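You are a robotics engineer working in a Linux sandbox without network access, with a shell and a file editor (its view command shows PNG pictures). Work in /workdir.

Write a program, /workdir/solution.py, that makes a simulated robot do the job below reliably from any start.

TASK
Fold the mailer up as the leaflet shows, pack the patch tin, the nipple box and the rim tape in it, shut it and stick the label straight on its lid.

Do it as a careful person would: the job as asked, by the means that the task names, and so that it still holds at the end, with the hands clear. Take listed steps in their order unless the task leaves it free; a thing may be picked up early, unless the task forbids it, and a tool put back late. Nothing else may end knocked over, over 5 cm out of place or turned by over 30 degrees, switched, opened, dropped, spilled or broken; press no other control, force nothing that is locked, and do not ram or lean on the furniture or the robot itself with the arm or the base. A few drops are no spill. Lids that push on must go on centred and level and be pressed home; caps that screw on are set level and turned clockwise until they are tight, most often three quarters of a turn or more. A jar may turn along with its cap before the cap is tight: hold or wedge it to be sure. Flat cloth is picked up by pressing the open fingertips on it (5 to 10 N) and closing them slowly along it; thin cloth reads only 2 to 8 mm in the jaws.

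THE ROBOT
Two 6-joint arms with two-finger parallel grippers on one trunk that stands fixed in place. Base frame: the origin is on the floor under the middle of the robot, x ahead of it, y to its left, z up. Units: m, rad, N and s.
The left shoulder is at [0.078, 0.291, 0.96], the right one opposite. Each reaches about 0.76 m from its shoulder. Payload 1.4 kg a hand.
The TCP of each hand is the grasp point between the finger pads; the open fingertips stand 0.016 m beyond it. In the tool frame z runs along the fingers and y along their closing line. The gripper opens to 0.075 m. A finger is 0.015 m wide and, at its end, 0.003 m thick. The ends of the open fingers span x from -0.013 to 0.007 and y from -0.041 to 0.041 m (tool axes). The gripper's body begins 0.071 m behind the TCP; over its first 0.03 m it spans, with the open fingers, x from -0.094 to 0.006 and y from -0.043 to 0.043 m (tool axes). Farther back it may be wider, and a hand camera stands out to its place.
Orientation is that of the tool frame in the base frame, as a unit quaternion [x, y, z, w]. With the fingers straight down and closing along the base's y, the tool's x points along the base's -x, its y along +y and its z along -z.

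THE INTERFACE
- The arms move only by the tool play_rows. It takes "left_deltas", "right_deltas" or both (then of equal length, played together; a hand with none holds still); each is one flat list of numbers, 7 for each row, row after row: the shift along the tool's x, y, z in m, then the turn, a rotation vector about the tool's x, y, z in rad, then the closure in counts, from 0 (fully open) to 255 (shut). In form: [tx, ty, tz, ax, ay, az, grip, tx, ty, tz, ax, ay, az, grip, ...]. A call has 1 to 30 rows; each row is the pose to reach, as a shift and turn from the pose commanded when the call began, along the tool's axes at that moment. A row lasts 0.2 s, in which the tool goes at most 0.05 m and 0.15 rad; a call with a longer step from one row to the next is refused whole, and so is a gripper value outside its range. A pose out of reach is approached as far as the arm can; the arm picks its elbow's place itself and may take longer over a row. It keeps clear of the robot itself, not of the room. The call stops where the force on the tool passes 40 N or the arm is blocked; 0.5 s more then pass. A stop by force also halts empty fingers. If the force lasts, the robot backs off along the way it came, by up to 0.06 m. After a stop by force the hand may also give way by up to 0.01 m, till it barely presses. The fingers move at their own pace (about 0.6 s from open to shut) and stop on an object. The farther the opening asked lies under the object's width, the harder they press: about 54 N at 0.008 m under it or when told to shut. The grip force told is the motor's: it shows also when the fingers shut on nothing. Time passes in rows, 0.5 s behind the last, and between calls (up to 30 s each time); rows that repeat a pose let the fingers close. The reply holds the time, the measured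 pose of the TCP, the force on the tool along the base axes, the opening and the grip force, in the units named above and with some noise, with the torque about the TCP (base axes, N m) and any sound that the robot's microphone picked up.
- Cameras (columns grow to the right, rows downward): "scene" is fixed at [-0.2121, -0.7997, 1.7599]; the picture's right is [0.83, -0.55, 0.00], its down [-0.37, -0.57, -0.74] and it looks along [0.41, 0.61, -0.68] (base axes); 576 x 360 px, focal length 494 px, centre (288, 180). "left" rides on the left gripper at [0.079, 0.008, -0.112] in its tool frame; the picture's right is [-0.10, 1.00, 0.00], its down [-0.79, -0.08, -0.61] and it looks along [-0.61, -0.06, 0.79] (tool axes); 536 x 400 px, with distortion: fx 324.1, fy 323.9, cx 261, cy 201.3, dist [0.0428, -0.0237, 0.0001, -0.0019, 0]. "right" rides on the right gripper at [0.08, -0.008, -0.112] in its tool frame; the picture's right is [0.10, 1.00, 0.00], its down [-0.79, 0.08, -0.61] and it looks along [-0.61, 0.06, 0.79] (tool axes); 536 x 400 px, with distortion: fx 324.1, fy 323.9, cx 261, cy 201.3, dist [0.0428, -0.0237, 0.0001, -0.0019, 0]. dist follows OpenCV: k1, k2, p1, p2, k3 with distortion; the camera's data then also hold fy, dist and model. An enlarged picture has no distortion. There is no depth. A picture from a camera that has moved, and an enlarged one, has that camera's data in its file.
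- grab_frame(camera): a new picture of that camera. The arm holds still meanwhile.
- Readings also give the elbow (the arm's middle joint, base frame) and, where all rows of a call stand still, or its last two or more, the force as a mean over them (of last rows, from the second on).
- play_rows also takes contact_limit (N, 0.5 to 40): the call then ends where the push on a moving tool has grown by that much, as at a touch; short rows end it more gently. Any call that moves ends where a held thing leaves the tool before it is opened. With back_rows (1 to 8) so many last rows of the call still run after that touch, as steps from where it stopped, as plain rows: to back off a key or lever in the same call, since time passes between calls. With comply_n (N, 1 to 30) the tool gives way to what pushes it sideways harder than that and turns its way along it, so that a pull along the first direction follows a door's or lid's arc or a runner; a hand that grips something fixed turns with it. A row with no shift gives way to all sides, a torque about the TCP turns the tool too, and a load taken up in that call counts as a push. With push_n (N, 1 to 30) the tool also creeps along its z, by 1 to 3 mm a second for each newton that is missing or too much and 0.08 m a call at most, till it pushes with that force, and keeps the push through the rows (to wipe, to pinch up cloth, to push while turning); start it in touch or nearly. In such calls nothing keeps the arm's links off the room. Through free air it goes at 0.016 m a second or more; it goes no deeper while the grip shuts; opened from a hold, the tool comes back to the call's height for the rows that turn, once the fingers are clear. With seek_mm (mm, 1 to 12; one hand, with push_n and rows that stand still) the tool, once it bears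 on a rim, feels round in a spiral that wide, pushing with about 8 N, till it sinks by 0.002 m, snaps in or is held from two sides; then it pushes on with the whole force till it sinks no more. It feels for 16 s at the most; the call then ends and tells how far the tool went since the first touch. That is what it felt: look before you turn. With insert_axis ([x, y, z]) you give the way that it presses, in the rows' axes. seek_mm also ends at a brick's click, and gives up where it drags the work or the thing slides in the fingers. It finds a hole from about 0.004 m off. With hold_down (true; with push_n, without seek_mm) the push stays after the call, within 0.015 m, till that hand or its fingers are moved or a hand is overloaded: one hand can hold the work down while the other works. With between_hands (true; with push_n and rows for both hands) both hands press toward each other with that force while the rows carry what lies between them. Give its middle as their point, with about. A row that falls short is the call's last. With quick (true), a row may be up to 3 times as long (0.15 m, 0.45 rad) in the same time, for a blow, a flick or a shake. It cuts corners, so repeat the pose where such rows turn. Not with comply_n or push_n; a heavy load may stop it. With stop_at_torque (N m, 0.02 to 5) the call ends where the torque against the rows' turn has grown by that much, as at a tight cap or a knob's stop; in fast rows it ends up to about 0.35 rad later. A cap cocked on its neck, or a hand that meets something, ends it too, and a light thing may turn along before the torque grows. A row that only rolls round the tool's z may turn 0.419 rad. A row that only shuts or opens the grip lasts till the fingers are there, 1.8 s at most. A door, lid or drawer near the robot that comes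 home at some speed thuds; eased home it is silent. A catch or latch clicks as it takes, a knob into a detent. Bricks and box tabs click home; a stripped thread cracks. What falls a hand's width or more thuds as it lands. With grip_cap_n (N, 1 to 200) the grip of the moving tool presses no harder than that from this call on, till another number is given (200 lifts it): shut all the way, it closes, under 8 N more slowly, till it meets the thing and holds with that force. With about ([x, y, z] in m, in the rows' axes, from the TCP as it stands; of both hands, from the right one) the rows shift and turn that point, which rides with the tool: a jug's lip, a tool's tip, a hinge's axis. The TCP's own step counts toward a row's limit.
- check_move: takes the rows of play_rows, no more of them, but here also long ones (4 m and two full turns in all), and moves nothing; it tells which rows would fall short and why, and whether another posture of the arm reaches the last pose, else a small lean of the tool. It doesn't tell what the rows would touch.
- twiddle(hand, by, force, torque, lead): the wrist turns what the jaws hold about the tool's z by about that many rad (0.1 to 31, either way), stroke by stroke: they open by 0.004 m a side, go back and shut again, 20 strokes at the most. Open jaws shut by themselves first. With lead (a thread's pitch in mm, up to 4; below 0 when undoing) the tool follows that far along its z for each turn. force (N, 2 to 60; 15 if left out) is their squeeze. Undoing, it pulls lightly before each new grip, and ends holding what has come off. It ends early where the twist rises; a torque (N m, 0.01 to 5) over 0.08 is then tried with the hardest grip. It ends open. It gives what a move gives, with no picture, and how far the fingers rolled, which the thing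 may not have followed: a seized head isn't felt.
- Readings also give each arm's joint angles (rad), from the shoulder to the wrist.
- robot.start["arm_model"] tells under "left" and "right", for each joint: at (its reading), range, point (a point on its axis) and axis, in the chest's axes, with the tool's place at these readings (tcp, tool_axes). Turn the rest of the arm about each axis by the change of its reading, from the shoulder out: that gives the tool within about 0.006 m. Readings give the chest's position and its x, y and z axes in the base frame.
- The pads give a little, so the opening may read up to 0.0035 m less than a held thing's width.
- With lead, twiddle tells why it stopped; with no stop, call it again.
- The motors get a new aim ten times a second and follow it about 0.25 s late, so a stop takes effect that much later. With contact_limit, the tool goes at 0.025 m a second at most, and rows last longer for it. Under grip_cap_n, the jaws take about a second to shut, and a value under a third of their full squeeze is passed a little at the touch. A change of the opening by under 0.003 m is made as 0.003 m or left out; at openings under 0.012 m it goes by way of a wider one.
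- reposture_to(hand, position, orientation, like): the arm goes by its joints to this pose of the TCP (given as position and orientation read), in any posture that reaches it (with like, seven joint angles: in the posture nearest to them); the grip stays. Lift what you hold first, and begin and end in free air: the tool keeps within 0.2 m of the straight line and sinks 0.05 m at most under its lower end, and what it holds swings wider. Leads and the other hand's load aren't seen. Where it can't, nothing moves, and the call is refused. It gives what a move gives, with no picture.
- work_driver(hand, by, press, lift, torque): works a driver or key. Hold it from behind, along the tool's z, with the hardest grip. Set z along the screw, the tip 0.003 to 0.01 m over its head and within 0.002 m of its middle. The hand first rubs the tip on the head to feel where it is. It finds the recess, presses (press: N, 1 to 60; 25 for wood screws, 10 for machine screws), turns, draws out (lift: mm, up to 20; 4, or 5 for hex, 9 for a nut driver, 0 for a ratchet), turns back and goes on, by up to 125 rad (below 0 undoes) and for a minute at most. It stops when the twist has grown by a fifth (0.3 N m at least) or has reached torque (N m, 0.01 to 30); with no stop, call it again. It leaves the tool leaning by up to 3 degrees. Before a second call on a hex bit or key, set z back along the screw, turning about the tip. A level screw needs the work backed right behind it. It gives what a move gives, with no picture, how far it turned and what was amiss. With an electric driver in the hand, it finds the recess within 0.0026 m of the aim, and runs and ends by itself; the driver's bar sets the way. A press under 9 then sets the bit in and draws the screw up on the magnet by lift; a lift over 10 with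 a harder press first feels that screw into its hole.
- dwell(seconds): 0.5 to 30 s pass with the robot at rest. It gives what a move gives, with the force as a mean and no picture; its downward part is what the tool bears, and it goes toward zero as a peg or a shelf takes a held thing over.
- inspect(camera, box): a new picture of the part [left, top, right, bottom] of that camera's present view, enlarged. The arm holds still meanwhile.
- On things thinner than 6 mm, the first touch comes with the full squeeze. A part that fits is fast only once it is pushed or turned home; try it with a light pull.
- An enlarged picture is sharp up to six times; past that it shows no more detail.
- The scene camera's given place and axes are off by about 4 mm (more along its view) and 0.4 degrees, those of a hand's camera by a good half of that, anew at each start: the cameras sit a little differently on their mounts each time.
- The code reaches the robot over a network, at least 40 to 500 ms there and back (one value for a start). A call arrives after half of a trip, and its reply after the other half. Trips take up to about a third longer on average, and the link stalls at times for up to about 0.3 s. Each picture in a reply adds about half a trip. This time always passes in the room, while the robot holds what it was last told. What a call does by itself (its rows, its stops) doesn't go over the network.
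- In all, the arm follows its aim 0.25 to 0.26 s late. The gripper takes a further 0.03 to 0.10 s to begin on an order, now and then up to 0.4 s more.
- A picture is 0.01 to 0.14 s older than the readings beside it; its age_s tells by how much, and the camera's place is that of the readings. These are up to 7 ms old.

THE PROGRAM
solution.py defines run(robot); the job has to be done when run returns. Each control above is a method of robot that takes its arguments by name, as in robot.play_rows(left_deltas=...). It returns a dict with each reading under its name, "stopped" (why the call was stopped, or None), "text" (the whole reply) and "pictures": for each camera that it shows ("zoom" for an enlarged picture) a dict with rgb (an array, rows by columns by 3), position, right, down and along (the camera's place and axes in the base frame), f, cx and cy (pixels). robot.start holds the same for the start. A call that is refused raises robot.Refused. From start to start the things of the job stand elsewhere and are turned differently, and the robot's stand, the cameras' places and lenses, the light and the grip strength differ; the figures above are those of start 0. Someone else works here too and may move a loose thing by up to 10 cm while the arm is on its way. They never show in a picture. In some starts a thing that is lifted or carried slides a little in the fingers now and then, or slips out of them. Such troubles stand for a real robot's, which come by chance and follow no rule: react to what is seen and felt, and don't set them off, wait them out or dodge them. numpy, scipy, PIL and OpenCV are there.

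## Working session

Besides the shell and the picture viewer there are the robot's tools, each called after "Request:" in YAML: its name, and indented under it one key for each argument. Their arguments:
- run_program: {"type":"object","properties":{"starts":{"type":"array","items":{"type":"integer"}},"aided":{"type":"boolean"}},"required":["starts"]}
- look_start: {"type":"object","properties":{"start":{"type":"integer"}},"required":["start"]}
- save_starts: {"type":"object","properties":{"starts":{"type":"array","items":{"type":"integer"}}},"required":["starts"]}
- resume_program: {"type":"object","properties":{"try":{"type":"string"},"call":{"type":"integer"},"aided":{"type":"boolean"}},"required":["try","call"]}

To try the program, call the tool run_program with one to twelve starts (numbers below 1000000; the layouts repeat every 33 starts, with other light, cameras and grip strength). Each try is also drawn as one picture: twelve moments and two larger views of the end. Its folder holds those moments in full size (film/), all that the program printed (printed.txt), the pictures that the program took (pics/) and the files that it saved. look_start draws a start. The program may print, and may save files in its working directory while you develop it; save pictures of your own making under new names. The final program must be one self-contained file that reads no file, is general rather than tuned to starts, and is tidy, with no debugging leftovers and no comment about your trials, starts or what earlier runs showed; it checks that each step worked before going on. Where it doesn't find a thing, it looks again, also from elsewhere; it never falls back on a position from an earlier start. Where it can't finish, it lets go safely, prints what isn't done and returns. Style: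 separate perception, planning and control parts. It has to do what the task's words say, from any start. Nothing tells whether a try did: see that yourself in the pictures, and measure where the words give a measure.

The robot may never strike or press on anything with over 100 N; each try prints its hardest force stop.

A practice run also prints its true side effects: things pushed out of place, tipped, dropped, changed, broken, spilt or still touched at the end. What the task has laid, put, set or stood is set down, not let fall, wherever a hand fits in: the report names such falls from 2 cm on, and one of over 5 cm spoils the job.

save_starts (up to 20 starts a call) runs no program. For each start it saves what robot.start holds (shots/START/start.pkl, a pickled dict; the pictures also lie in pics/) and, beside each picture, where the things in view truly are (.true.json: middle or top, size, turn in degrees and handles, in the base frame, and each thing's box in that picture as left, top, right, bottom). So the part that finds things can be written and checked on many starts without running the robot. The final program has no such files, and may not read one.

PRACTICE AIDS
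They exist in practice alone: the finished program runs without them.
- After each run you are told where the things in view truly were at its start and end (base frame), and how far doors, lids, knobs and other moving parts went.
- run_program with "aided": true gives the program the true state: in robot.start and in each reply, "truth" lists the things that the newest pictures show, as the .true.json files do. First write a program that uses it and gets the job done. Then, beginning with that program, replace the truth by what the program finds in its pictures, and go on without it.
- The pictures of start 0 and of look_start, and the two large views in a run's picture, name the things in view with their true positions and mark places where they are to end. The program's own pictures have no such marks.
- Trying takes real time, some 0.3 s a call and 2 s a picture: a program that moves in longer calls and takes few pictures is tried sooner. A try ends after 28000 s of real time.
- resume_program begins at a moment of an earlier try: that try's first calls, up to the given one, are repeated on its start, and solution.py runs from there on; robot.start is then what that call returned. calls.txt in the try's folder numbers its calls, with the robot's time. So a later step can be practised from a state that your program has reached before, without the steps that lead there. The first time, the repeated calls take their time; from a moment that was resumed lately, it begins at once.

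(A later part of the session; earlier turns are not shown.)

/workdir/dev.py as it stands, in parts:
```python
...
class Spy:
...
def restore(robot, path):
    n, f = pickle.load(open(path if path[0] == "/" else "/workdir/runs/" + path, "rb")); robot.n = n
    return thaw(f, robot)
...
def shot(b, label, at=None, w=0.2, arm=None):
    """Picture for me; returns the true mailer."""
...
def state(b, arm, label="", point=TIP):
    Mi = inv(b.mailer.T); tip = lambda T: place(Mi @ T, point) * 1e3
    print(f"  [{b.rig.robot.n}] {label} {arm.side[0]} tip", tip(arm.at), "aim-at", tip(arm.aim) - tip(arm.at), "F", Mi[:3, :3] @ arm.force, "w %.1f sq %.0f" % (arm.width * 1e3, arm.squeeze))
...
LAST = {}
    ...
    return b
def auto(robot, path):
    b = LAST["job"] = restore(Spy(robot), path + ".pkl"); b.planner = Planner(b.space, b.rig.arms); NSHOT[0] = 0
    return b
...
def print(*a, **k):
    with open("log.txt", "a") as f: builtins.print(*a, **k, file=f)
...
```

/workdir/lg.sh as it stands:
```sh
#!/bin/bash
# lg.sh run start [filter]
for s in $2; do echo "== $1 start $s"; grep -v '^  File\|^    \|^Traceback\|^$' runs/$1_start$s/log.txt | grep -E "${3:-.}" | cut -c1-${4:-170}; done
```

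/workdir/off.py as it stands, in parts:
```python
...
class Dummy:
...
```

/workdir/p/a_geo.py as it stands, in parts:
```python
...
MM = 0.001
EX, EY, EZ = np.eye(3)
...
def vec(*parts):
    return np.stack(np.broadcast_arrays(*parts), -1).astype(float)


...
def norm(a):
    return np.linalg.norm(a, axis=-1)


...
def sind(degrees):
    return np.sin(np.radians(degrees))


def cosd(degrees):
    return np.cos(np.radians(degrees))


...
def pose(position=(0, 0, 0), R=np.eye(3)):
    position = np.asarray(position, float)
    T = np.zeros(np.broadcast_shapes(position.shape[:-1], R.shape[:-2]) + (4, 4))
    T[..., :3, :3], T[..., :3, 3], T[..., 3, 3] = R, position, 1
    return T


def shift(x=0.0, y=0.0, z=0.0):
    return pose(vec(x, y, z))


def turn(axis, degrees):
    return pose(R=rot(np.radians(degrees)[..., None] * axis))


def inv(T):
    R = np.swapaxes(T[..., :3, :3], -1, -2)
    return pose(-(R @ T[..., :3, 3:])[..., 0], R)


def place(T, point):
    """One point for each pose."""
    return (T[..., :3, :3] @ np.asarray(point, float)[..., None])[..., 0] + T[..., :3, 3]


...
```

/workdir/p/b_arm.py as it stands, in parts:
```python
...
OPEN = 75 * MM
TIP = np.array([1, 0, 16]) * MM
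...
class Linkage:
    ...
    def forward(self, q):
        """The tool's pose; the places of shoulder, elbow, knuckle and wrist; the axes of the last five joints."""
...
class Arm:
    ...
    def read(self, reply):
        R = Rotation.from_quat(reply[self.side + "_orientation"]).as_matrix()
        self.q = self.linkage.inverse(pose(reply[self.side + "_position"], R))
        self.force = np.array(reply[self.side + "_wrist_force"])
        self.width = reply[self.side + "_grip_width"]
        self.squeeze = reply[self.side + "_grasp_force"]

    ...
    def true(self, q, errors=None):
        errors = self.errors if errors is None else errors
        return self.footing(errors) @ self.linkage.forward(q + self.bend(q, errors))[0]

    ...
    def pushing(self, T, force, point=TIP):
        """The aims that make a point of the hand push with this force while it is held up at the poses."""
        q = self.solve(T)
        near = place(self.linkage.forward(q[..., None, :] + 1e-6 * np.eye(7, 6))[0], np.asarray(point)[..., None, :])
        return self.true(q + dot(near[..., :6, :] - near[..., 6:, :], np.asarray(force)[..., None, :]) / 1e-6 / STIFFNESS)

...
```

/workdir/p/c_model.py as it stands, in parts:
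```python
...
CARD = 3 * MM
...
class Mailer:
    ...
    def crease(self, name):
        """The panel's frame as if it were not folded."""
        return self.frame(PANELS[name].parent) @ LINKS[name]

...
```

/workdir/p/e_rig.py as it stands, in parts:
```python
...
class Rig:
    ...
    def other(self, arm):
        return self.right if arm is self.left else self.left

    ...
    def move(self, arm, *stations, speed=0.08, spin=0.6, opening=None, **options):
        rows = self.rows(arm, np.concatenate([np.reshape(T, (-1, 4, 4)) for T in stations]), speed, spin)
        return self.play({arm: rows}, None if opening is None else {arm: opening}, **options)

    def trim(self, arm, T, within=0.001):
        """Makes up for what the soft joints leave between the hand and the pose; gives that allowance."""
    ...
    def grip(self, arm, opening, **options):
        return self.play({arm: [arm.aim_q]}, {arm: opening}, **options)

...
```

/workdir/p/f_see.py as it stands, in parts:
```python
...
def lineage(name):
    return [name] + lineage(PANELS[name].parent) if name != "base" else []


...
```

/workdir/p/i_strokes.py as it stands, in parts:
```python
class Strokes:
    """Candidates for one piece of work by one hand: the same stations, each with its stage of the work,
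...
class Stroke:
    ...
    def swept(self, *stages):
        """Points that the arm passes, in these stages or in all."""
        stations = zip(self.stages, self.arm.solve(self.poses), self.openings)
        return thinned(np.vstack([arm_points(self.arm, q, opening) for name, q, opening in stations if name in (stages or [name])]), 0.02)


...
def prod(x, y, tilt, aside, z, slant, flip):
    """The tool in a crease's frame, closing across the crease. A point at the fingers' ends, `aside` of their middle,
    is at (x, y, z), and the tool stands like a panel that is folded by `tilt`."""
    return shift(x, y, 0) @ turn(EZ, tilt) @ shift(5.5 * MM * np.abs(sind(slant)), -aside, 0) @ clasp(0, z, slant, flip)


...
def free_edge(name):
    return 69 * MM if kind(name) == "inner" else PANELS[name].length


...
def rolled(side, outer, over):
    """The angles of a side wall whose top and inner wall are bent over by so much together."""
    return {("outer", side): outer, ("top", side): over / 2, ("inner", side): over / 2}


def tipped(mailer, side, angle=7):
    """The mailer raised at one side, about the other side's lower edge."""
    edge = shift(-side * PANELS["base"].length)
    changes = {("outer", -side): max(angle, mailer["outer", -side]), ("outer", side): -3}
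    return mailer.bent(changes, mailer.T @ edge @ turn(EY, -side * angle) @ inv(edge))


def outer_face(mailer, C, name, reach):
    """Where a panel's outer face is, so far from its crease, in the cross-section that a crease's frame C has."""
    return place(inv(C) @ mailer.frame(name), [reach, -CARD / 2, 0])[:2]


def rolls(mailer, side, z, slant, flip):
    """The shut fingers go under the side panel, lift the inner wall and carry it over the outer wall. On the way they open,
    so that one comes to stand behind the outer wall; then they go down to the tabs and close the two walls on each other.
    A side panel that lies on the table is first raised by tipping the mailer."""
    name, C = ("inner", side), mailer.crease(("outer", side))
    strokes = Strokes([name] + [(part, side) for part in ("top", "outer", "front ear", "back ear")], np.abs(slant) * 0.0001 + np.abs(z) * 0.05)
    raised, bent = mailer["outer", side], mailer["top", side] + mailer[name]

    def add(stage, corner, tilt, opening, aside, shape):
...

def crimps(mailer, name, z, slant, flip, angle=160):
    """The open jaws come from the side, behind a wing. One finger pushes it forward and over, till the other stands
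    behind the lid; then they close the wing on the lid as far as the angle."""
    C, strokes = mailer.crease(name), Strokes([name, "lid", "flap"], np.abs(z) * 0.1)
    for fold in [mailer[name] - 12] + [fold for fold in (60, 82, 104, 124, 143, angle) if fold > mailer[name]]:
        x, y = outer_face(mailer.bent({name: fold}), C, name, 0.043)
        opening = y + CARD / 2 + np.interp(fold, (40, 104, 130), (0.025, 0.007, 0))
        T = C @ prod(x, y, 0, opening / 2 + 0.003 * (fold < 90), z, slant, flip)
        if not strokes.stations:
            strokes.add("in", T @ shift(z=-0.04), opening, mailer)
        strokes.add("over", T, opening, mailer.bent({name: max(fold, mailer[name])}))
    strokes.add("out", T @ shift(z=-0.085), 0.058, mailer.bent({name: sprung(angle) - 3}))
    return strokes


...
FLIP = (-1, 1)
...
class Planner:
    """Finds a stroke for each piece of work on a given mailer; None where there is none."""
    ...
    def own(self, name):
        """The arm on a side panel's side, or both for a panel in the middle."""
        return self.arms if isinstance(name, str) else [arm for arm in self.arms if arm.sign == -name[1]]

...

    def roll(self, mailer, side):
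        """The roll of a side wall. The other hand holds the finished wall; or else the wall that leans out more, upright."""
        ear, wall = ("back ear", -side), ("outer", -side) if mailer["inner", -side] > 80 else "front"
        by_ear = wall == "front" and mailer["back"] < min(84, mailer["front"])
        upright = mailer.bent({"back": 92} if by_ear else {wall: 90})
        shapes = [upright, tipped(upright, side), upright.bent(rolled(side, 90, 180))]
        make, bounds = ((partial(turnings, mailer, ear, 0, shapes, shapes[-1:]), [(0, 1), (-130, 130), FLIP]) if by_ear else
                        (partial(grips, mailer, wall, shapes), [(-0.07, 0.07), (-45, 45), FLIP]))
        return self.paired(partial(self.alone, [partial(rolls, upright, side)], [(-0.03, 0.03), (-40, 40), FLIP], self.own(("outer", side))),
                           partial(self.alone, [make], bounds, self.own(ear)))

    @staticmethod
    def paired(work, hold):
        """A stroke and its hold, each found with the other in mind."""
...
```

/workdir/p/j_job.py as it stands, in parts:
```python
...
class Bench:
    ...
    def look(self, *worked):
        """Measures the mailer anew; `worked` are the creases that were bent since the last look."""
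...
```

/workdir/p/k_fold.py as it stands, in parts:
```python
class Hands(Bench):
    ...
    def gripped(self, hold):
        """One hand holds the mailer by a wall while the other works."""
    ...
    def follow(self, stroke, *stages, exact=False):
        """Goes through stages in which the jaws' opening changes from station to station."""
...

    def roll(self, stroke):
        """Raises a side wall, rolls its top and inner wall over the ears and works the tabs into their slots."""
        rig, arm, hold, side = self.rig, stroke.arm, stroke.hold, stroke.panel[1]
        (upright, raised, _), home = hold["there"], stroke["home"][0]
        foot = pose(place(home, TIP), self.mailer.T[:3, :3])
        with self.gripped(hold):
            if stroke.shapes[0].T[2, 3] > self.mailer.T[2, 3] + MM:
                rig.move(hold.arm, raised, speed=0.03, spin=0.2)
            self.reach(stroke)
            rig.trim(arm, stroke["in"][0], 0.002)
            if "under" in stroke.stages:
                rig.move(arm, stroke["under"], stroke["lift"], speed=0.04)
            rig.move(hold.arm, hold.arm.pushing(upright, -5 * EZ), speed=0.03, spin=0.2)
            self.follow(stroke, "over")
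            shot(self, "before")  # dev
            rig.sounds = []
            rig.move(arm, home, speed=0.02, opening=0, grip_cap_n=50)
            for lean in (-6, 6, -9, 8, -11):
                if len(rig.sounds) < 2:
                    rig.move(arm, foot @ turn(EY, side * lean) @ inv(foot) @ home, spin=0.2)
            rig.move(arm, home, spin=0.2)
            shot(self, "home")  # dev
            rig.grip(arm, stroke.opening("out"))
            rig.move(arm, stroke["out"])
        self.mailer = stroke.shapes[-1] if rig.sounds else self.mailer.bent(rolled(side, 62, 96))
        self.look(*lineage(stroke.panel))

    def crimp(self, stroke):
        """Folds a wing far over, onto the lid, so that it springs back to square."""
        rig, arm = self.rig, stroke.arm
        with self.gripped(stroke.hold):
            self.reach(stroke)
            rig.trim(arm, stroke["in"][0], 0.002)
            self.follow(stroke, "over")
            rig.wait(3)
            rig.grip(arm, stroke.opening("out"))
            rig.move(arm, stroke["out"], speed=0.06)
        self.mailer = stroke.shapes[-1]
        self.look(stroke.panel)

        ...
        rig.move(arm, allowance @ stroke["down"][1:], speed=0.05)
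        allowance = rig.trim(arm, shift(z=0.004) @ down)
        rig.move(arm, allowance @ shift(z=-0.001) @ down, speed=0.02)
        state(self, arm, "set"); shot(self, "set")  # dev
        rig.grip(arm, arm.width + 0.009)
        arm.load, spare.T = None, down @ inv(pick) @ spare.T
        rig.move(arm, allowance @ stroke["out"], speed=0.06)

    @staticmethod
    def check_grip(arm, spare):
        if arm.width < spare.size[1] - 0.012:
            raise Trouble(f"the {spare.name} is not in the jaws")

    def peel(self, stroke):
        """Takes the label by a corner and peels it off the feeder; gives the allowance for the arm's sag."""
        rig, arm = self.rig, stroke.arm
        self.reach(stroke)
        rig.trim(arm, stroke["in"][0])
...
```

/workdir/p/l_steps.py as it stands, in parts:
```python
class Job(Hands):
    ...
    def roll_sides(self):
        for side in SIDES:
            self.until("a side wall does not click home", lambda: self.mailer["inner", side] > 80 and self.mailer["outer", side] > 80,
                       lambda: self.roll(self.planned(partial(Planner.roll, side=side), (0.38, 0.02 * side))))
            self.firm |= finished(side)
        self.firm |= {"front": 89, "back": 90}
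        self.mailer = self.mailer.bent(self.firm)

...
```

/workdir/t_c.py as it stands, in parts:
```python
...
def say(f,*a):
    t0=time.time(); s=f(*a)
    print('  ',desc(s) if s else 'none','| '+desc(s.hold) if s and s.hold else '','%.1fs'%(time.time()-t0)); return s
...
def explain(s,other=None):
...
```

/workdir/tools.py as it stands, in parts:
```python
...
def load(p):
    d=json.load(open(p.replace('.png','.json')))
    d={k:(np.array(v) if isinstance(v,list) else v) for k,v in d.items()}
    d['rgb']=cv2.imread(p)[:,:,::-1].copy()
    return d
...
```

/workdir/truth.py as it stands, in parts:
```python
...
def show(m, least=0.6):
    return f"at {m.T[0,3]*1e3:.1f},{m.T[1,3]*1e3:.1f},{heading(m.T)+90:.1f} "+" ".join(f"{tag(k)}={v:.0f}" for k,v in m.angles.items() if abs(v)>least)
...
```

```bash
cd /workdir && ls runs/072_start0 | tr '\n' ' ' | cut -c1-900; echo; cat sv.py; python3 sv.py runs/072_start0 's2[3-6]*.png' 2 640
```

```text
calls.txt film film.png log.txt pics printed.txt s01.pkl s01_look.look s01_look.png s02_wait.png s03.pkl s03_look.look s03_look.png s04_wait.png s05.pkl s05_look.look s05_look.png s06.pkl s06_look.look s06_look.png s07_wait.png s08.pkl s08_look.look s08_look.png s09_wait.png s10.pkl s10_look.look s10_look.png s11.pkl s11_look.look s11_look.png s12.pkl s12_look.look s12_look.png s13_wait.png s14.pkl s14_look.look s14_look.png s15_wait.png s16.pkl s16_look.look s16_look.png s17_wait.png s18.pkl s18_look.look s18_look.png s19.pkl s19_look.look s19_look.png s20_wait.png s21.pkl s21_look.look s21_look.png s22_wait.png s23.pkl s23_look.look s23_look.png s24_before.png s25_home.png s26.pkl s26_look.look s26_look.png s27.pkl s27_look.look s27_look.png s28.pkl s28_look.look s28_look.png s29_before.png s30_home.png s31.pkl s31_look.look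 s31_look.png scout.views solution.py 

import sys,glob,os
from tools import *
run=sorted(glob.glob('runs/*'),key=lambda p:int(os.path.basename(p).split('_')[0]))[-1] if len(sys.argv)<2 or sys.argv[1]=='-' else sys.argv[1]
pats=sys.argv[2].split(',') if len(sys.argv)>2 else ['s*.png']
fs=[f for p in pats for f in sorted(glob.glob(run+'/'+p))]
fs=[f for f in fs if '/000_' not in f]
cols=int(sys.argv[3]) if len(sys.argv)>3 else 3
w=int(sys.argv[4]) if len(sys.argv)>4 else 480
grid(fs,'v/a.png',cols=cols,size=(w,int(w*0.66))); print(run,len(fs))
runs/072_start0 4
```

View /workdir/v/a.png

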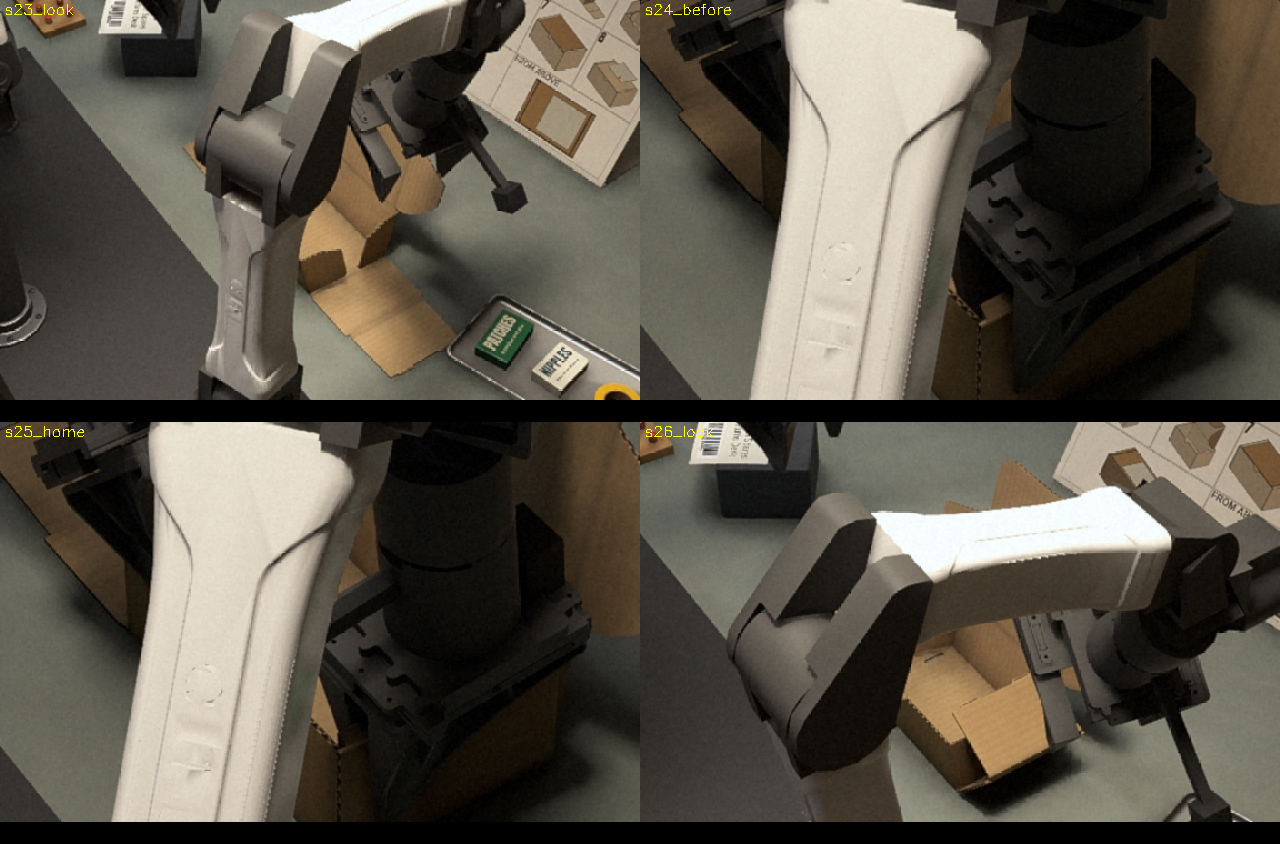

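```bash
cd /workdir; ls x; cat b.sh; cat x/f1.py; sed -n 258,340p p/i_strokes.py
```

```text
cal.py
f0.py
f1.py
f2.py
f3.py
f4.py
f5.py
g1.py
g2.py
g3.py
h1.py
h2.py
h3.py
h4.py
h5.py
h6.py
k1.py
k2.py
k3.py
lab.py
lsh.py
m1.py
m10.py
m2.py
m3.py
m4.py
m5.py
m6.py
m7.py
m8.py
m9.py
#!/bin/bash
cd /workdir; cat p/[a-y]_*.py dev.py "$@" > solution.py; python3 -m py_compile solution.py

@guarded
def run(robot):
    b = begin(robot); b.look(); steps(b)
    for lid, flap, tilt in ((0, 0, 0), (12, 68, 0), (20, 84, 0), (27, 100, -3), (33, 117, -5), (49, 117, 11), (65, 117, 27)):
        shape = mailer.bent({"lid": max(lid, mailer["lid"]), "flap": max(flap, mailer["flap"])})
        corner, normal = outer_face(shape, C, "flap", 0.04), vec(-sind(shape["lid"]), cosd(shape["lid"]))
        tilt += max(0, shape["lid"] - max(lid, 30))
        opening = min(0.06, (normal @ corner + CARD / 2) / cosd(shape["lid"] - tilt) + 0.0004 * (117 - flap))
        T = C @ prod(*corner, tilt, opening / 2, z, slant, flip)
        if not lid:
            strokes.add("in", shift(z=0.03) @ T, opening, mailer)
        strokes.add("over" if flap < 100 else "pinch", T, opening, shape)
    reach = (corner + opening * vec(sind(tilt), -cosd(tilt))) @ vec(cosd(lid), sind(lid))
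    for lid, flap, tilt, opening in ((67, 104, 14, 0.054), (70, 102, 5, 0.068), (80, 96, 0, 0.068), (90, 90, 0, 0.068)):
        shape = mailer.bent({"lid": lid, "flap": flap})
        T = C @ prod(*outer_face(shape, C, "lid", reach), tilt, -opening / 2, z, slant, flip)
        strokes.add("shut", T, opening, shape)
    strokes.add("out", shift(z=0.04) @ T, opening, shape)
    return strokes


def carries(mailer, spare, goal, spins, spin, along, slant, lean, tilt):
    """The jaws take a spare across its sides, turned by one of the `spins` from its x, and set it down at the goal, where they
    close along x and the hand leans toward -y. They may lean aside as they take it, and tilt it on an edge as they set it down."""
    spin = spin if spare.round else np.array(spins)[(spin / 360 * len(spins)).astype(int) % len(spins)]
    width = np.where(spin % 180 == 0, *spare.size[:2])
    R = axes(vec(0, sind(slant), -cosd(slant)), -EY)
    height = 0.004 + 0.0055 * sind(slant) + width / 2 * np.abs(sind(lean))
    grip, wide = shift(z=height) @ pose(vec(0, along, 0) - R @ TIP, R), min(OPEN, spare.size[1 if spins == (90, 270) else 0] + 0.018)
    pick = spare.T @ turn(EZ, spin) @ shift(z=height) @ turn(EY, lean) @ shift(z=-height) @ grip
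    edge = shift(np.sign(tilt) * width / 2)
    down = goal @ edge @ turn(EY, tilt) @ inv(edge) @ grip
    nudge, rise = pose(spare.nudge * goal[:3, 1]), shift(z=0.095)
    strokes = Strokes([None], 0.0003 * np.abs(lean) + 0.00015 * np.abs(tilt) + 0.2 * np.abs(along) + 0.0003 * (slant - 35).clip(0))
    for stage, T, opening in (("in", shift(z=0.045) @ pick, wide), ("pick", pick, wide), ("lift", rise @ pick, width.max()),
                              ("above", pose(-0.04 * goal[:3, 1]) @ rise @ down, width.max()), ("down", rise @ nudge @ down, width.max()),
                              ("down", shift(z=0.05) @ nudge @ down, width.max()), ("down", shift(z=0.004) @ nudge @ down, width.max()),
                              ("set", down, width.max() + 0.005), ("out", rise @ down, width.max() + 0.005)):
        strokes.add(stage, T, opening, mailer)
    return strokes


def labellings(mailer, label, side, way, across, deep, tilt, roll, laid_tilt, laid_roll, flip):
    """The jaws take a corner of the label that stands out over the feeder's lip, coming from its front turned by `way` to
    its side, and peel it off across its width. They lay it on the lid, far edge first, and keep the corner raised."""
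    back = vec(side * sind(way), -cosd(way), 0)
    R = axes(-back, np.where(flip < 0, -1, 1)[..., None] * np.cross(back, EZ))
    grip, goal = pose(vec(side * (THIRD[0] - across), deep - THIRD[1], 0) - R @ TIP, R), label_place(mailer)
    depth = np.minimum(across / sind(way).clip(0.01), deep / cosd(way).clip(0.01))
    strokes = Strokes([None], 0.6 * (0.014 - depth).clip(0) + 0.00005 * (tilt + roll + laid_roll) + 0.00015 * laid_tilt)
    T = label @ bent_corner(side, roll, tilt) @ grip
    under = place(inv(label) @ T, TIP)[:, 2] - 0.02 * cosd(tilt) * cosd(roll)
    strokes.cost = strokes.cost + (under + 0.004).clip(0)
    strokes.add("in", pose(0.03 * back @ label[:3, :3].T) @ T, 0.04, mailer)
    for opening in (0.04, 0.02, 0.0):
        strokes.add("take", T, opening, mailer)
    for share, rise in ((0.5, 0.001), (1, 0.003), (1, 0.04), (1, 0.08)):
        strokes.add("peel", shift(z=rise) @ label @ bent_corner(side, roll + share * (32 - roll).clip(0), tilt) @ grip, 0.0, mailer)
    for rows, rise in ((2, 0.05), (2, 0.012), (2, 0), (1, 0), (0, 0)):
        corner = bent_corner(side, laid_roll, laid_tilt)
        far = rows * vec(-side * THIRD[0], THIRD[1], 0)
        T = shift(z=rise) @ goal @ pose(far - place(pose(R=corner[:, :3, :3]), far)) @ corner @ grip
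        strokes.add("above" if rise else "lay", T, 0.0, mailer)
    strokes.add("open", T, 0.008, mailer)
    strokes.add("out", T @ shift(z=-0.035), 0.008, mailer)
    return strokes


def taps(mailer, label, spots, opening, way, slant, flip):
    """Both fingertips come down on the label on the lid, either side of each of these spots on it."""
    strokes = Strokes(["lid", "flap", "front", "back"] + [(part, side) for part in ("wing", "top", "inner", "outer") for side in SIDES], np.abs(slant) * 0.0002)
    for x, y in spots:
        T = label @ shift(x, y) @ turn(EZ, way) @ turn(EX, 90) @ prod(0, 0, 90, 0, 0, slant, flip)
        strokes.add("in", shift(z=0.02) @ T, opening, mailer)
        strokes.add("down", T, opening, mailer)
    return strokes


def grips(mailer, wall, shapes, z, slant, flip):
    """The jaws take the front wall or a finished side wall from above and keep it through the shapes."""
    single = wall == "front"
    touched = [wall] if single else [(part, wall[1]) for part in ("outer", "top", "inner", "front ear", "back ear")]
    strokes = Strokes(touched, np.abs(slant) * 0.0001 + ((np.abs(z) < 0.028) if single else (np.abs(z) > 0.04)))
    grip = shift(y=0 if single else PANELS["top", 1].length / 2) @ clasp(0.048, z, slant, flip)
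    strokes.add("in", mailer.frame(wall) @ shift(0.04) @ grip, 0.036, mailer)
    strokes.add("over", mailer.frame(wall) @ grip, 0.036, mailer)
```

```bash
cd /workdir && grep -h -i 'click\|before\|home' runs/04[4-9]_start*/log.txt runs/04[4-9]_start*/printed.txt 2>/dev/null | cut -c1-190 | head -40; python3 - <<'E'
import json
d=json.load(open('/workdir/shots/0/pics/000_scene.true.json'))
d=d if isinstance(d,list) else d['things']
for t in d:
    if 'outer' in t['name'] or 'inner' in t['name'] or t['name']=='mailer': print(json.dumps(t)[:600])
print([t['name'] for t in d])
E
```

```text
  [290] before: true front=84 feR=90 beR=90 oR=90 tR=91 iR=65 feL=81 beL=81 at 391.7,8.6,3.0 
SAVED before after call 290 t=637
  [299] TEXT heard: click, click
  [348] before: true feR=90 beR=90 oR=90 tR=81 iR=100 feL=89 beL=90 oL=89 tL=89 iL=69 at 379.4,-125.8,0.1 
  [355] TEXT heard: click, click
{"name": "mailer", "centre": [0.38, 0.17, 0.731], "size": [0.176, 0.113, 0.003], "yaw": -66.0, "tilt": 0, "foot_top_z": [0.73, 0.733], "box": [238, 159, 305, 201]}
{"name": "mailer left outer wall", "centre": [0.329, 0.285, 0.731], "moves": "turns", "axis": [0.92, 0.4, 0.0], "pivot": [0.344, 0.251, 0.731], "now": -0.0, "shut_open": [90.0, 0.0], "box": [219, 151, 259, 179]}
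{"name": "mailer right outer wall", "centre": [0.43, 0.056, 0.731], "moves": "turns", "axis": [-0.92, -0.4, 0.0], "pivot": [0.415, 0.089, 0.731], "now": -0.0, "shut_open": [90.0, 0.0], "box": [286, 179, 313, 209]}
{"name": "mailer left inner wall", "centre": [0.298, 0.357, 0.731], "handles": [[0.286, 0.383, 0.731]], "moves": "turns", "axis": [0.92, 0.4, 0.0], "pivot": [0.312, 0.324, 0.731], "now": 0.0, "shut_open": [90.0, 0.0], "box": [202, 144, 238, 169]}
['mailer', 'patch tin', 'mailer inside', 'nipple box', 'rim tape', 'label', 'mailer front wall', 'mailer left front ear', 'mailer right front ear', 'mailer left outer wall', 'mailer left wall top', 'mailer right outer wall', 'mailer back wall', 'mailer left back ear', 'mailer left inner wall', 'mailer right wall top']
```

```bash
cd /workdir && cp -r p /tmp/p_072 && python3 - <<'E'
import re
s=open('p/i_strokes.py').read()
a=s.index('def rolls(mailer'); b=s.index('def crimps(')
new='''def rolls(mailer, side, z, low, slant, flip):
    """The shut fingers go under the side panel and raise it by its inner wall. On the way they open, so that the outer finger
    takes the outer wall over. The inner one bends the inner wall down, and both close the two walls on each other.
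    A side panel that lies on the table is first raised by tipping the mailer."""
    name, C = ("inner", side), mailer.crease(("outer", side))
    cost = np.abs(slant) * 0.0001 + np.abs(z) * 0.05 + (low - 40) * 0.0004
    strokes = Strokes([name] + [(part, side) for part in ("top", "outer", "front ear", "back ear")], cost)
    raised, bent = mailer["outer", side], min(mailer["top", side] + mailer[name], 115)

    def add(stage, corner, tilt, opening, shape, thickness=0.0):
        strokes.add(stage, C @ prod(*corner, tilt, opening / 2 + thickness, z, slant, flip), opening, shape)

    def face(shape, reach):
        return outer_face(shape, C, name, reach)

    def span(shape, corner, tilt):
        """The opening at which the outer finger meets the outer wall, if the wall is between the jaws."""
        wall = np.array([outer_face(shape, C, ("outer", side), reach) for reach in np.arange(0.074, 0, -0.002)]) - corner
        within = wall @ vec(cosd(tilt), sind(tilt)) > 0
        return (wall @ vec(sind(tilt), -cosd(tilt)))[within].max() if within.sum() > 4 else OPEN

    if raised < 25:
        start = tipped(mailer, side) if face(mailer, free_edge(name))[1] < 0.025 else mailer
        edge = face(start, free_edge(name))
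        add("in", (edge[0] + 0.012, 0.008), 52, 0.0, start, 0.003)
        add("under", (edge[0] - 0.3 * edge[1] - 0.012, 0.008), 52, 0.0, start, 0.003)
    for outer, over, depth in ((14, 8, 0.036), (22, 18, 0.04), (33, 28, 0.044), (48, 32, 0.046), (64, 36, 0.047), (80, 45, 0.047), (88, 70, 0.042)):
        over = max(over, bent)
        shape, share = mailer.bent(rolled(side, outer, over)), np.interp(outer, (22, 48), (0, 1))
        tilt, way = 52 + share * (low - 52), max(outer + over, 62)
        corner = face(shape, free_edge(name)) - (0.036 if over > 80 else depth) * vec(cosd(way), sind(way))
        opening = min(0.07 * share, span(shape, corner, 45))
        if outer > min(raised, 80) - 13:
            if not strokes.stations:
                opening = min(0.07 * share, opening + 0.015)
                add("in", (corner + 0.045 * vec(cosd(45), sind(45))), tilt, opening, mailer)
            add("lift" if outer < 20 else "over", corner, tilt, opening, shape, 0.003 * (way < 135))
    for over, reach, tilt in ((95, 0.032, 54), (115, 0.034, 64), (135, 0.038, 72), (152, 0.043, 82), (165, 0.045, 89), (178, 0.045, 90), (178, 0.062, 90)):
        shape = mailer.bent(rolled(side, 90, max(over, bent)))
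        corner = face(shape, reach)
        add("bend" if over < 170 else "home", corner, tilt, (CARD / 2 - corner[0]) / sind(tilt), shape)
    strokes.add("out", shift(z=0.075) @ strokes.stations[-1][1], 0.024, shape)
    return strokes


'''
s=s[:a]+new+s[b:]
a=s.index('    def roll(self, mailer, side):'); b=s.index('    @staticmethod\n    def paired')
new='''    def roll(self, mailer, side):
        """The roll of a side wall. The other hand holds the finished side wall, or else the front wall.
        That leans out till the outer wall is up, since its ear would bear on the lying panel."""
        first_side = mailer["inner", -side] < 80
        leaning_out = mailer.bent({"front": 82} if first_side else {})
        shapes = [leaning_out, tipped(leaning_out, side), mailer.bent({"front": 91, **rolled(side, 90, 180)})]
        hold = partial(grips, mailer, "front" if first_side else ("outer", -side), shapes)
        work = partial(self.alone, [partial(rolls, leaning_out, side)], [(-0.03, 0.03), (40, 55), (-40, 40), FLIP], self.own(("outer", side)))
        return self.paired(work, partial(self.alone, [hold], [(-0.07, 0.07), (-45, 45), FLIP], self.own(("outer", -side))))

'''
s=s[:a]+new+s[b:]
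open('p/i_strokes.py','w').write(s)
s=open('p/k_fold.py').read()
a=s.index('    def roll(self, stroke):'); b=s.index('    def crimp(self')
new='''    def roll(self, stroke):
        """Raises a side wall, rolls its top and inner wall over the ears and works the tabs into their slots."""
        rig, arm, hold, side = self.rig, stroke.arm, stroke.hold, stroke.panel[1]
        (leaning_out, raised, upright), (high, home) = hold["there"], stroke["home"]
        foot = pose(place(home, TIP), self.mailer.T[:3, :3])
        with self.gripped(hold):
            if stroke.shapes[0].T[2, 3] > self.mailer.T[2, 3] + MM:
                rig.move(hold.arm, raised, speed=0.03, spin=0.2)
            self.reach(stroke)
            rig.trim(arm, stroke["in"][0], 0.002)
            if "under" in stroke.stages:
                rig.move(arm, stroke["under"], stroke["lift"], speed=0.04)
            rig.move(hold.arm, hold.arm.pushing(leaning_out, -5 * EZ), speed=0.03, spin=0.2)
            self.follow(stroke, "over")
            rig.move(hold.arm, hold.arm.pushing(upright, -5 * EZ), speed=0.03, spin=0.2)
            self.follow(stroke, "bend")
            shot(self, "before")  # dev
            rig.sounds = []
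            rig.move(arm, high, speed=0.02, opening=0, grip_cap_n=10)
            state(self, arm); shot(self, "light")  # dev
            rig.move(arm, home, speed=0.02)
            state(self, arm); shot(self, "slid")  # dev
            rig.grip(arm, 0, grip_cap_n=50)
            state(self, arm); shot(self, "firm")  # dev
            for lean in (-6, 6, -9, 8, -11):
                if len(rig.sounds) < 2:
                    rig.move(arm, foot @ turn(EY, side * lean) @ inv(foot) @ home, spin=0.2)
                    shot(self, "lean")  # dev
            rig.move(arm, home, spin=0.2)
            rig.grip(arm, stroke.opening("out"))
            rig.move(arm, stroke["out"])
        self.mailer = stroke.shapes[-1].bent({"front": 89}) if rig.sounds else self.mailer.bent(rolled(side, 55, 106))
        self.look(*lineage(stroke.panel))

'''
s=s[:a]+new+s[b:]
open('p/k_fold.py','w').write(s)
s=open('dev.py').read()
s=s.replace('''def auto(robot, path):
    b = LAST["job"] = restore(Spy(robot), path + ".pkl"); b.planner''','''def auto(robot, *paths):
    def off(p):
        b = restore(Spy(robot), p + ".pkl")
        return sum(norm(arm.linkage.forward(arm.q)[0][:3, 3] - robot.start[arm.side + "_position"]) for arm in b.rig.arms)
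    path = min(paths, key=off); print("from", path, "%.4f" % off(path))
    b = LAST["job"] = restore(Spy(robot), path + ".pkl"); b.planner''')
open('dev.py','w').write(s)
E
cat off.py t_c.py | head -70
```

```text
import glob, pickle, sys, time, json
for f in sorted(glob.glob("/workdir/p/[a-y]_*.py")): exec(open(f).read())
np.set_printoptions(precision=3, suppress=True, linewidth=200)
class Dummy:
    def __init__(s, n=3): s.start = pickle.load(open(f'/workdir/shots/{n}/start.pkl', 'rb')); s.n = 0
exec(open('/workdir/dev.py').read()); del print; np.set_printoptions(precision=3)
import tools
def pic(p): return View(tools.load(p))
def truth_of(n):
    out={}
    for c in ('scene','left','right'):
        d=json.load(open(f'/workdir/shots/{n}/pics/000_{c}.true.json'))
        for t in (d if isinstance(d,list) else d['things']): out[t['name']]=t
    return list(out.values())
exec(open('/workdir/off.py').read())
b=restore(Dummy(),'028_start3/placed.pkl'); L,R=b.rig.arms; b.space.things={}
for a in (L,R): a.aim_q=a.solve(pose([0.22,0.42*a.sign,0.99],axes(-EZ,-EX)))
def M(x,y,yaw,ang={}): return Mailer(shift(x,y,0.7315)@turn(EZ,yaw-90.)).bent(ang)
POSES=[(0.36,0,0),(0.38,0,0),(0.33,0.05,-12),(0.36,0.09,3),(0.37,0.05,6),(0.35,0.04,-9)]
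def why(options,arms=None,top=2):
    for arm in arms or (L,R):
        res=[]
        for st in options:
            tot=np.ones(len(st.stations[0][1])); parts=[]
            for stage,T,op,sh in st.stations:
                q=arm.solve(T); card=sh.parted(st.touched)[1]; card=card[card[:,2]>0.735]
                p=np.stack([arm.linkage.room(q)*0.12,b.space.own_margin(arm,q,T,op),b.space.arm_margin(arm,q,T,op,card),b.space.arm_margin(arm,q,T,op,sh.parted(st.touched)[0],False)]); parts.append(p)
            parts=np.array(parts); tot=parts.min((0,1))
            for i in np.argsort(-tot)[:top]: res.append((tot[i],st,i,parts[:,:,i]))
        for t,st,i,p in sorted(res,key=lambda r:-r[0])[:top]:
            k,j=np.unravel_index(p.argmin(),p.shape); q=arm.solve(st.stations[k][1][i]); lim=np.minimum(q-arm.linkage.limits[:,0],arm.linkage.limits[:,1]-q); lim[2]=min(lim[2],(q[2]-.25)/2); lim[4]-=.15
            print('    ',arm.side,tag(st.touched[0]),(np.array([g[i] for g in st.grips])).round() if hasattr(st,'grips') else i,'%.0f'%(t*1e3),['joint%d'%lim.argmin(),'table/stand','card','touched'][j],'at',st.stations[k][0],show(st.stations[k][3])[12:], '| mins',(p.min(0)*1e3).round())
b.planner=PL=Planner(b.space,b.rig.arms); b.space.front=0.2
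def say(f,*a):
    t0=time.time(); s=f(*a)
    print('  ',desc(s) if s else 'none','| '+desc(s.hold) if s and s.hold else '','%.1fs'%(time.time()-t0)); return s
def near(st,i,arm):
    for stage,T,op,sh in st.stations:
        best=(9,)
        for n in PANELS:
            if n in st.touched: continue
            P=sh.parted([n])[0]; P=P[P[:,2]>0.735]
            if not len(P): continue
            l=apply(inv(T[i]),P); d=np.minimum(body_distance(l,op),finger_distance(l,op)); k=d.argmin()
            if d[k]<best[0]: best=(d[k],tag(n),(l[k]*1e3).round(),(place(inv(sh.T),P[k])*1e3).round())
        print(stage,'%.0f'%(best[0]*1e3),best[1:],'tip',(place(inv(sh.T)@T[i],TIP)*1e3).round())
def why(make,bounds,arm,other=None):
    s=search(b.space,arm,make,bounds,other); explain(s,other); return s
def explain(s,other=None):
    arm=s.arm; rows=[]
    for stage,T,op,sh in zip(s.stages,s.poses,s.openings,s.shapes):
        q=arm.solve(T); lim=np.minimum(q-arm.linkage.limits[:,0],arm.linkage.limits[:,1]-q); lim[2]=min(lim[2],(q[2]-.25)/2); lim[4]-=.15
        c=[(arm.linkage.room(q)*0.12-1e-6,'joint%d'%lim.argmin()),(b.space.own_margin(arm,q,T,op),'own')]
        for n in PANELS:
            P=sh.parted([n])[0]; t=n in s.strokes.touched; P=P if t else P[P[:,2]>0.735]
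            if len(P): c.append((b.space.arm_margin(arm,q,T,op,P,not t),tag(n)))
        for n,P in b.space.things.items(): c.append((b.space.arm_margin(arm,q,T,op,P),n))
        if other is not None: c.append((b.space.arm_margin(arm,q,T,op,other)-0.018,'other'))
        c.sort(); rows+=[(v,f'{n}@{stage}{len(rows)//2}') for v,n in c[:2]]
    seen={}
    for v,n in sorted(rows): seen.setdefault(n.split('@')[0],f'{n} {v*1e3:.0f}')
    print('   ',desc(s),'cost %.3f'%np.broadcast_to(s.strokes.cost,len(s.strokes.stations[0][1]))[s.index],list(seen.values())[:4])
```

```bash
cd /workdir && python3 - <<'E'
s=open('p/i_strokes.py').read()
s=s.replace("def rolls(mailer, side, z, low, slant, flip):","def rolls(mailer, side, low, z, slant, flip):")
s=s.replace("opening = min(0.07 * share, span(shape, corner, 45))","opening = min(0.07 * share, span(shape, corner, tilt))")
s=s.replace('add("in", (corner + 0.045 * vec(cosd(45), sind(45))), tilt, opening, mailer)','add("in", corner + 0.045 * vec(cosd(tilt), sind(tilt)), tilt, opening, mailer)')
s=s.replace('''        work = partial(self.alone, [partial(rolls, leaning_out, side)], [(-0.03, 0.03), (40, 55), (-40, 40), FLIP], self.own(("outer", side)))
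''','''        makers = [partial(rolls, leaning_out, side, low) for low in (44, 52)]
        work = partial(self.alone, makers, [(-0.03, 0.03), (-40, 40), FLIP], self.own(("outer", side)))
''')
open('p/i_strokes.py','w').write(s)
E
cat > t_q.py <<'E'
exec(open('/workdir/t_c.py').read())
for p in sys.argv[1:]:
    b=restore(Dummy(),p+'.pkl'); b.planner=PL=Planner(b.space,b.rig.arms); L,R=b.rig.arms
    print(p,show(b.mailer,3),list(b.space.things))
    s=say(PL.roll,b.mailer,1)
    if s:
        explain(s,s.hold.swept())
        C=b.mailer.crease(('outer',1))
        for st,T,op,sh in zip(s.stages,s.poses,s.openings,s.shapes):
            tips=sorted([place(inv(C)@T,TIP+k*op/2*EY)[:2]*1e3 for k in (1,-1)],key=lambda v:v[0])
            if len(sys.argv)<4: print('   ',st,'%.0f %.0f'%(sh['outer',1],sh['top',1]+sh['inner',1]),'w %.0f'%(op*1e3),np.round(tips).tolist())
E
export OMP_NUM_THREADS=1 OPENBLAS_NUM_THREADS=1; python3 t_q.py 072_start0/s23 072_start0/s26;  python3 t_q.py 072_start15/s30 072_start29/s23 072_start10/s22
```

```text
072_start0/s23 at 365.9,20.2,-0.4 front=76 back=78 lid=-4 feR=86 beR=82 iR=-3 feL=83 beL=85 ['rim tape', 'feeder', 'driver']
   right iR [0.03, 5, 0.546] room 15 | left front [0.045, 31, 0.101] room 16 5.6s
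    right iR [0.03, 5, 0.546] room 15 cost 0.004 ['tR@home15 15', 'oR@home15 15', 'other@out16 18', 'wR@home14 19']
    in -3 -2 w 0 [[162.0, 7.0], [162.0, 7.0]]
    under -3 -2 w 0 [[129.0, 7.0], [129.0, 7.0]]
    lift 14 8 w 0 [[128.0, 11.0], [128.0, 11.0]]
    over 22 18 w 0 [[111.0, 37.0], [111.0, 37.0]]
    over 33 28 w 30 [[83.0, 64.0], [105.0, 44.0]]
    over 48 32 w 70 [[60.0, 81.0], [108.0, 31.0]]
    over 64 36 w 70 [[33.0, 92.0], [82.0, 42.0]]
    over 80 45 w 70 [[2.0, 96.0], [51.0, 45.0]]
    over 88 70 w 41 [[-25.0, 91.0], [3.0, 61.0]]
    bend 90 95 w 48 [[-37.0, 77.0], [2.0, 49.0]]
    bend 90 115 w 43 [[-37.0, 64.0], [2.0, 45.0]]
    bend 90 135 w 37 [[-34.0, 50.0], [2.0, 39.0]]
    bend 90 152 w 30 [[-28.0, 38.0], [2.0, 34.0]]
    bend 90 165 w 21 [[-20.0, 31.0], [2.0, 31.0]]
    home 90 178 w 11 [[-10.0, 29.0], [1.0, 29.0]]
    home 90 178 w 12 [[-10.0, 12.0], [1.0, 12.0]]
    out 90 178 w 24 [[-16.0, 87.0], [8.0, 87.0]]
072_start0/s26 at 370.8,19.5,-0.3 front=81 back=81 feR=80 beR=76 oR=52 tR=52 iR=54 feL=82 beL=85 ['rim tape', 'feeder', 'driver']
   right iR [0.03, 7, 0.571] room 14 | left front [0.032, 45, 0.254] room 16 4.4s
    right iR [0.03, 7, 0.571] room 14 cost 0.004 ['tR@home11 14', 'oR@home11 14', 'wR@home10 18', 'lid@home10 18']
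    in 52 107 w 70 [[51.0, 108.0], [100.0, 58.0]]
    over 48 107 w 70 [[19.0, 77.0], [68.0, 26.0]]
    over 64 107 w 41 [[-3.0, 79.0], [26.0, 49.0]]
    over 80 107 w 47 [[-24.0, 75.0], [9.0, 41.0]]
    over 88 107 w 54 [[-34.0, 71.0], [3.0, 32.0]]
    bend 90 107 w 47 [[-36.0, 70.0], [2.0, 42.0]]
    bend 90 115 w 43 [[-37.0, 64.0], [2.0, 45.0]]
    bend 90 135 w 37 [[-34.0, 51.0], [2.0, 39.0]]
    bend 90 152 w 30 [[-28.0, 38.0], [2.0, 34.0]]
    bend 90 165 w 21 [[-20.0, 32.0], [2.0, 31.0]]
    home 90 178 w 11 [[-10.0, 29.0], [1.0, 29.0]]
    home 90 178 w 12 [[-10.0, 12.0], [1.0, 12.0]]
    out 90 178 w 24 [[-16.0, 87.0], [8.0, 87.0]]
072_start15/s30 at 378.4,-0.1,0.0 front=88 back=71 feR=83 beR=83 feL=85 beL=84 ['nipple box', 'patch tin', 'feeder', 'tray', 'driver']
   right iR [0.029, 0.324, 0.35] room 16 | left front [0.046, 31, 0.772] room 16 6.6s
    right iR [0.029, 0.324, 0.35] room 16 cost 0.003 ['iR@home15 16', 'tR@home15 16', 'other@out16 20', 'lid@home14 22']
072_start29/s23 at 381.3,24.8,-3.4 front=86 back=72 lid=-4 feR=87 beR=82 feL=86 beL=85 ['rim tape', 'patch tin', 'feeder', 'tray', 'driver']
   right iR [0.03, 19, 0.589] room 10 | left front [0.048, 45, 0.167] room 5 6.2s
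    right iR [0.03, 19, 0.589] room 10 cost 0.005 ['other@home15 9', 'tray@under1 10', 'front@home15 10', 'rim tape@in0 22']
072_start10/s22 at 371.2,2.6,5.5 front=82 back=81 feR=86 beR=86 iR=-3 feL=85 beL=84 ['rim tape', 'nipple box', 'patch tin', 'feeder', 'tray', 'driver']
   right iR [0.03, 8, 0.666] room 14 | left front [0.041, 38, 0.366] room 16 5.4s
    right iR [0.03, 8, 0.666] room 14 cost 0.004 ['tR@home15 14', 'oR@home15 14', 'flap@home14 18', 'wR@home14 18']
```

```bash
cd /workdir && cat > x/r1.py <<'E'

@guarded
def run(robot):
    b = auto(robot, "072_start0/s23", "072_start0/s26", "072_start15/s30", "072_start29/s23", "072_start10/s22")
    b.roll_sides()
E
./b.sh x/r1.py
```

```text
(no output)
```

Request:
resume_program:
  try: "072_start15"
  call: 335
  aided: true

```text
start 15: the program ran to its end; ended at 856 s after 80 calls; force stops 0; side effects: none; picture: runs/073_start15/film.png
truly, at the start (base frame, m): mailer middle [0.409, -0.049, 0.731], turned -115.0 degrees; patch tin middle [0.408, -0.476, 0.742], turned -153.0 degrees; mailer inside top [0.413, -0.051, 0.733], turned -115.0 degrees; nipple box middle [0.379, -0.41, 0.742], turned -162.0 degrees; rim tape middle [0.354, -0.34, 0.742], turned -157.0 degrees; label middle [0.332, 0.328, 0.805], turned -93.0 degrees; blue nipple driver middle [0.412, 0.49, 0.796], turned -90.0 degrees; label feeder middle [0.369, 0.326, 0.767], turned -93.0 degrees; driver holder middle [0.41, 0.49, 0.753], turned -90.0 degrees; mailer right inner wall middle [0.323, -0.234, 0.731], turned to 0.0 degrees (shut 90.0, open 0.0); spares tray middle [0.38, -0.407, 0.736], turned -157.0 degrees; mailer right wall top middle [0.339, -0.199, 0.731], turned to 0.0 degrees (shut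 90.0, open 0.0); plug rack middle [0.285, 0.53, 0.741], turned -90.0 degrees; mailer right outer wall middle [0.356, -0.163, 0.731], turned to -0.0 degrees (shut 90.0, open 0.0); mailer right back ear middle [0.446, -0.188, 0.731], turned to 0.0 degrees (shut 90.0, open 0.0); mailer right front ear middle [0.28, -0.11, 0.731], turned to -0.0 degrees (shut 90.0, open 0.0)
truly, at the end (base frame, m): mailer middle [0.281, -0.057, 0.786], turned -58.0 degrees; patch tin middle [0.408, -0.476, 0.742], turned -153.0 degrees; mailer inside top [0.283, -0.056, 0.783], turned -58.0 degrees; nipple box middle [0.379, -0.41, 0.742], turned -162.0 degrees; rim tape middle [0.354, -0.34, 0.742], turned -157.0 degrees; label middle [0.332, 0.328, 0.805], turned -93.0 degrees; mailer right front ear middle [0.352, -0.117, 0.829], turned to 81.7 degrees (shut 90.0, open 0.0); blue nipple driver middle [0.412, 0.49, 0.796], turned -90.0 degrees; rim plug middle [0.267, 0.476, 0.752], turned -90.0 degrees; mailer front wall middle [0.299, -0.046, 0.853], turned to 85.5 degrees (shut 90.0, open 0.0); rim plug middle [0.303, 0.476, 0.752], turned -90.0 degrees; label feeder middle [0.369, 0.326, 0.767], turned -93.0 degrees; rim plug middle [0.267, 0.512, 0.752], turned -90.0 degrees; rim plug middle [0.303, 0.512, 0.752], turned -90.0 degrees; mailer right outer wall middle [0.363, -0.14, 0.793], turned to 45.4 degrees (shut 90.0, open 0.0); mailer right wall top middle [0.401, -0.148, 0.8], turned to 30.9 degrees (shut 90.0, open 0.0)
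truly, parts that move: mailer right inner wall turns from 90 (shut) to 0 (open) degrees: 0 at the start, -1.5 to 125 on the way, 72.6 at the end; mailer right wall top turns from 90 (shut) to 0 (open) degrees: 0 at the start, -1.6 to 64.8 on the way, 30.9 at the end; mailer right outer wall turns from 90 (shut) to 0 (open) degrees: -0 at the start, -1.6 to 92.4 on the way, 45.4 at the end; mailer right back ear turns from 90 (shut) to 0 (open) degrees: 0 at the start, -18.3 to 140.4 on the way, 78.7 at the end; mailer right front ear turns from 90 (shut) to 0 (open) degrees: -0 at the start, -22.2 to 140.9 on the way, 81.7 at the end; mailer front wall turns from 90 (shut) to 0 (open) degrees: 0 at the start, 0 to 146.2 on the way, 85.5 at the end; mailer left front ear turns from 90 (shut) to 0 (open) degrees: -0 at the start, -22.2 to 143 on the way, 80 at the end; mailer left outer wall turns from 90 (shut) to 0 (open) degrees: -0 at the start, -0 to 19 on the way, 10.6 at the end
FAILED Trouble('the mailer is lost from sight')
real 337 s, cpu 118 s
```

```bash
cd /workdir && ./lg.sh 073 15 . 190; python3 sv.py runs/073_start15 's0[1-6]*.png,film/*1[01]*.png' 3 500; ls runs/073_start15/film
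```

```text
== 073 start 15
from 072_start15/s30 0.0003
roll right iR [0.029, 0.324, 0.35] room 16 | left front [0.046, 31, 0.772] room 16 at 378.4,-0.1,0.0 
  [359] before: true front=91 back=69 feR=90 beR=89 oR=89 tR=46 iR=109 feL=80 beL=80 at 377.4,11.2,1.1 
  [360]  r tip [ 68.7 -29.5  39.1] aim-at [ 15.4   0.6 -10.8] F [-0.9 -0.1 20.3] w 25.7 sq 13
  [361] light: true front=91 back=69 feR=90 beR=89 oR=89 tR=43 iR=108 feL=80 beL=80 at 377.4,11.3,1.1 
  [362]  r tip [ 68.5 -34.2  27. ] aim-at [ 15.3   5.3 -15.7] F [ 0.3  1.1 29. ] w 29.3 sq 12
  [363] slid: true front=91 back=69 feR=90 beR=89 oR=89 tR=42 iR=109 feL=80 beL=80 at 377.4,11.3,1.1 
  [364]  r tip [ 71.4 -33.7  26.5] aim-at [ 12.4   4.8 -15.2] F [-1.8  4.6 28.7] w 20.7 sq 31
  [365] firm: true front=91 back=69 feR=90 beR=90 oR=90 tR=44 iR=119 feL=80 beL=80 at 377.4,11.3,1.1 
  [367] lean: true front=91 back=69 feR=90 beR=90 oR=90 tR=54 iR=125 feL=80 beL=80 at 377.4,11.3,1.1 
  [369] lean: true front=91 back=68 feR=90 beR=90 oR=90 tR=52 iR=124 feL=80 beL=80 at 379.0,9.9,0.0 
  [371] lean: true front=91 back=68 feR=90 beR=90 oR=90 tR=55 iR=124 feL=80 beL=80 at 378.9,10.0,0.0 
  [373] lean: true front=91 back=67 feR=90 beR=90 oR=90 tR=51 iR=123 feL=80 beL=80 at 379.8,8.7,-0.6 
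  [375] lean: true front=91 back=67 feR=90 beR=90 oR=90 tR=56 iR=124 feL=80 beL=80 at 379.4,8.6,-0.3 
TROUBLE the mailer is lost from sight
<run_path>.Trouble: the mailer is lost from sight
runs/073_start15 8
00_0s.png
01_30s.png
02_68s.png
03_96s.png
04_135s.png
05_191s.png
06_245s.png
07_350s.png
08_443s.png
09_556s.png
10_772s.png
11_856s.png
```

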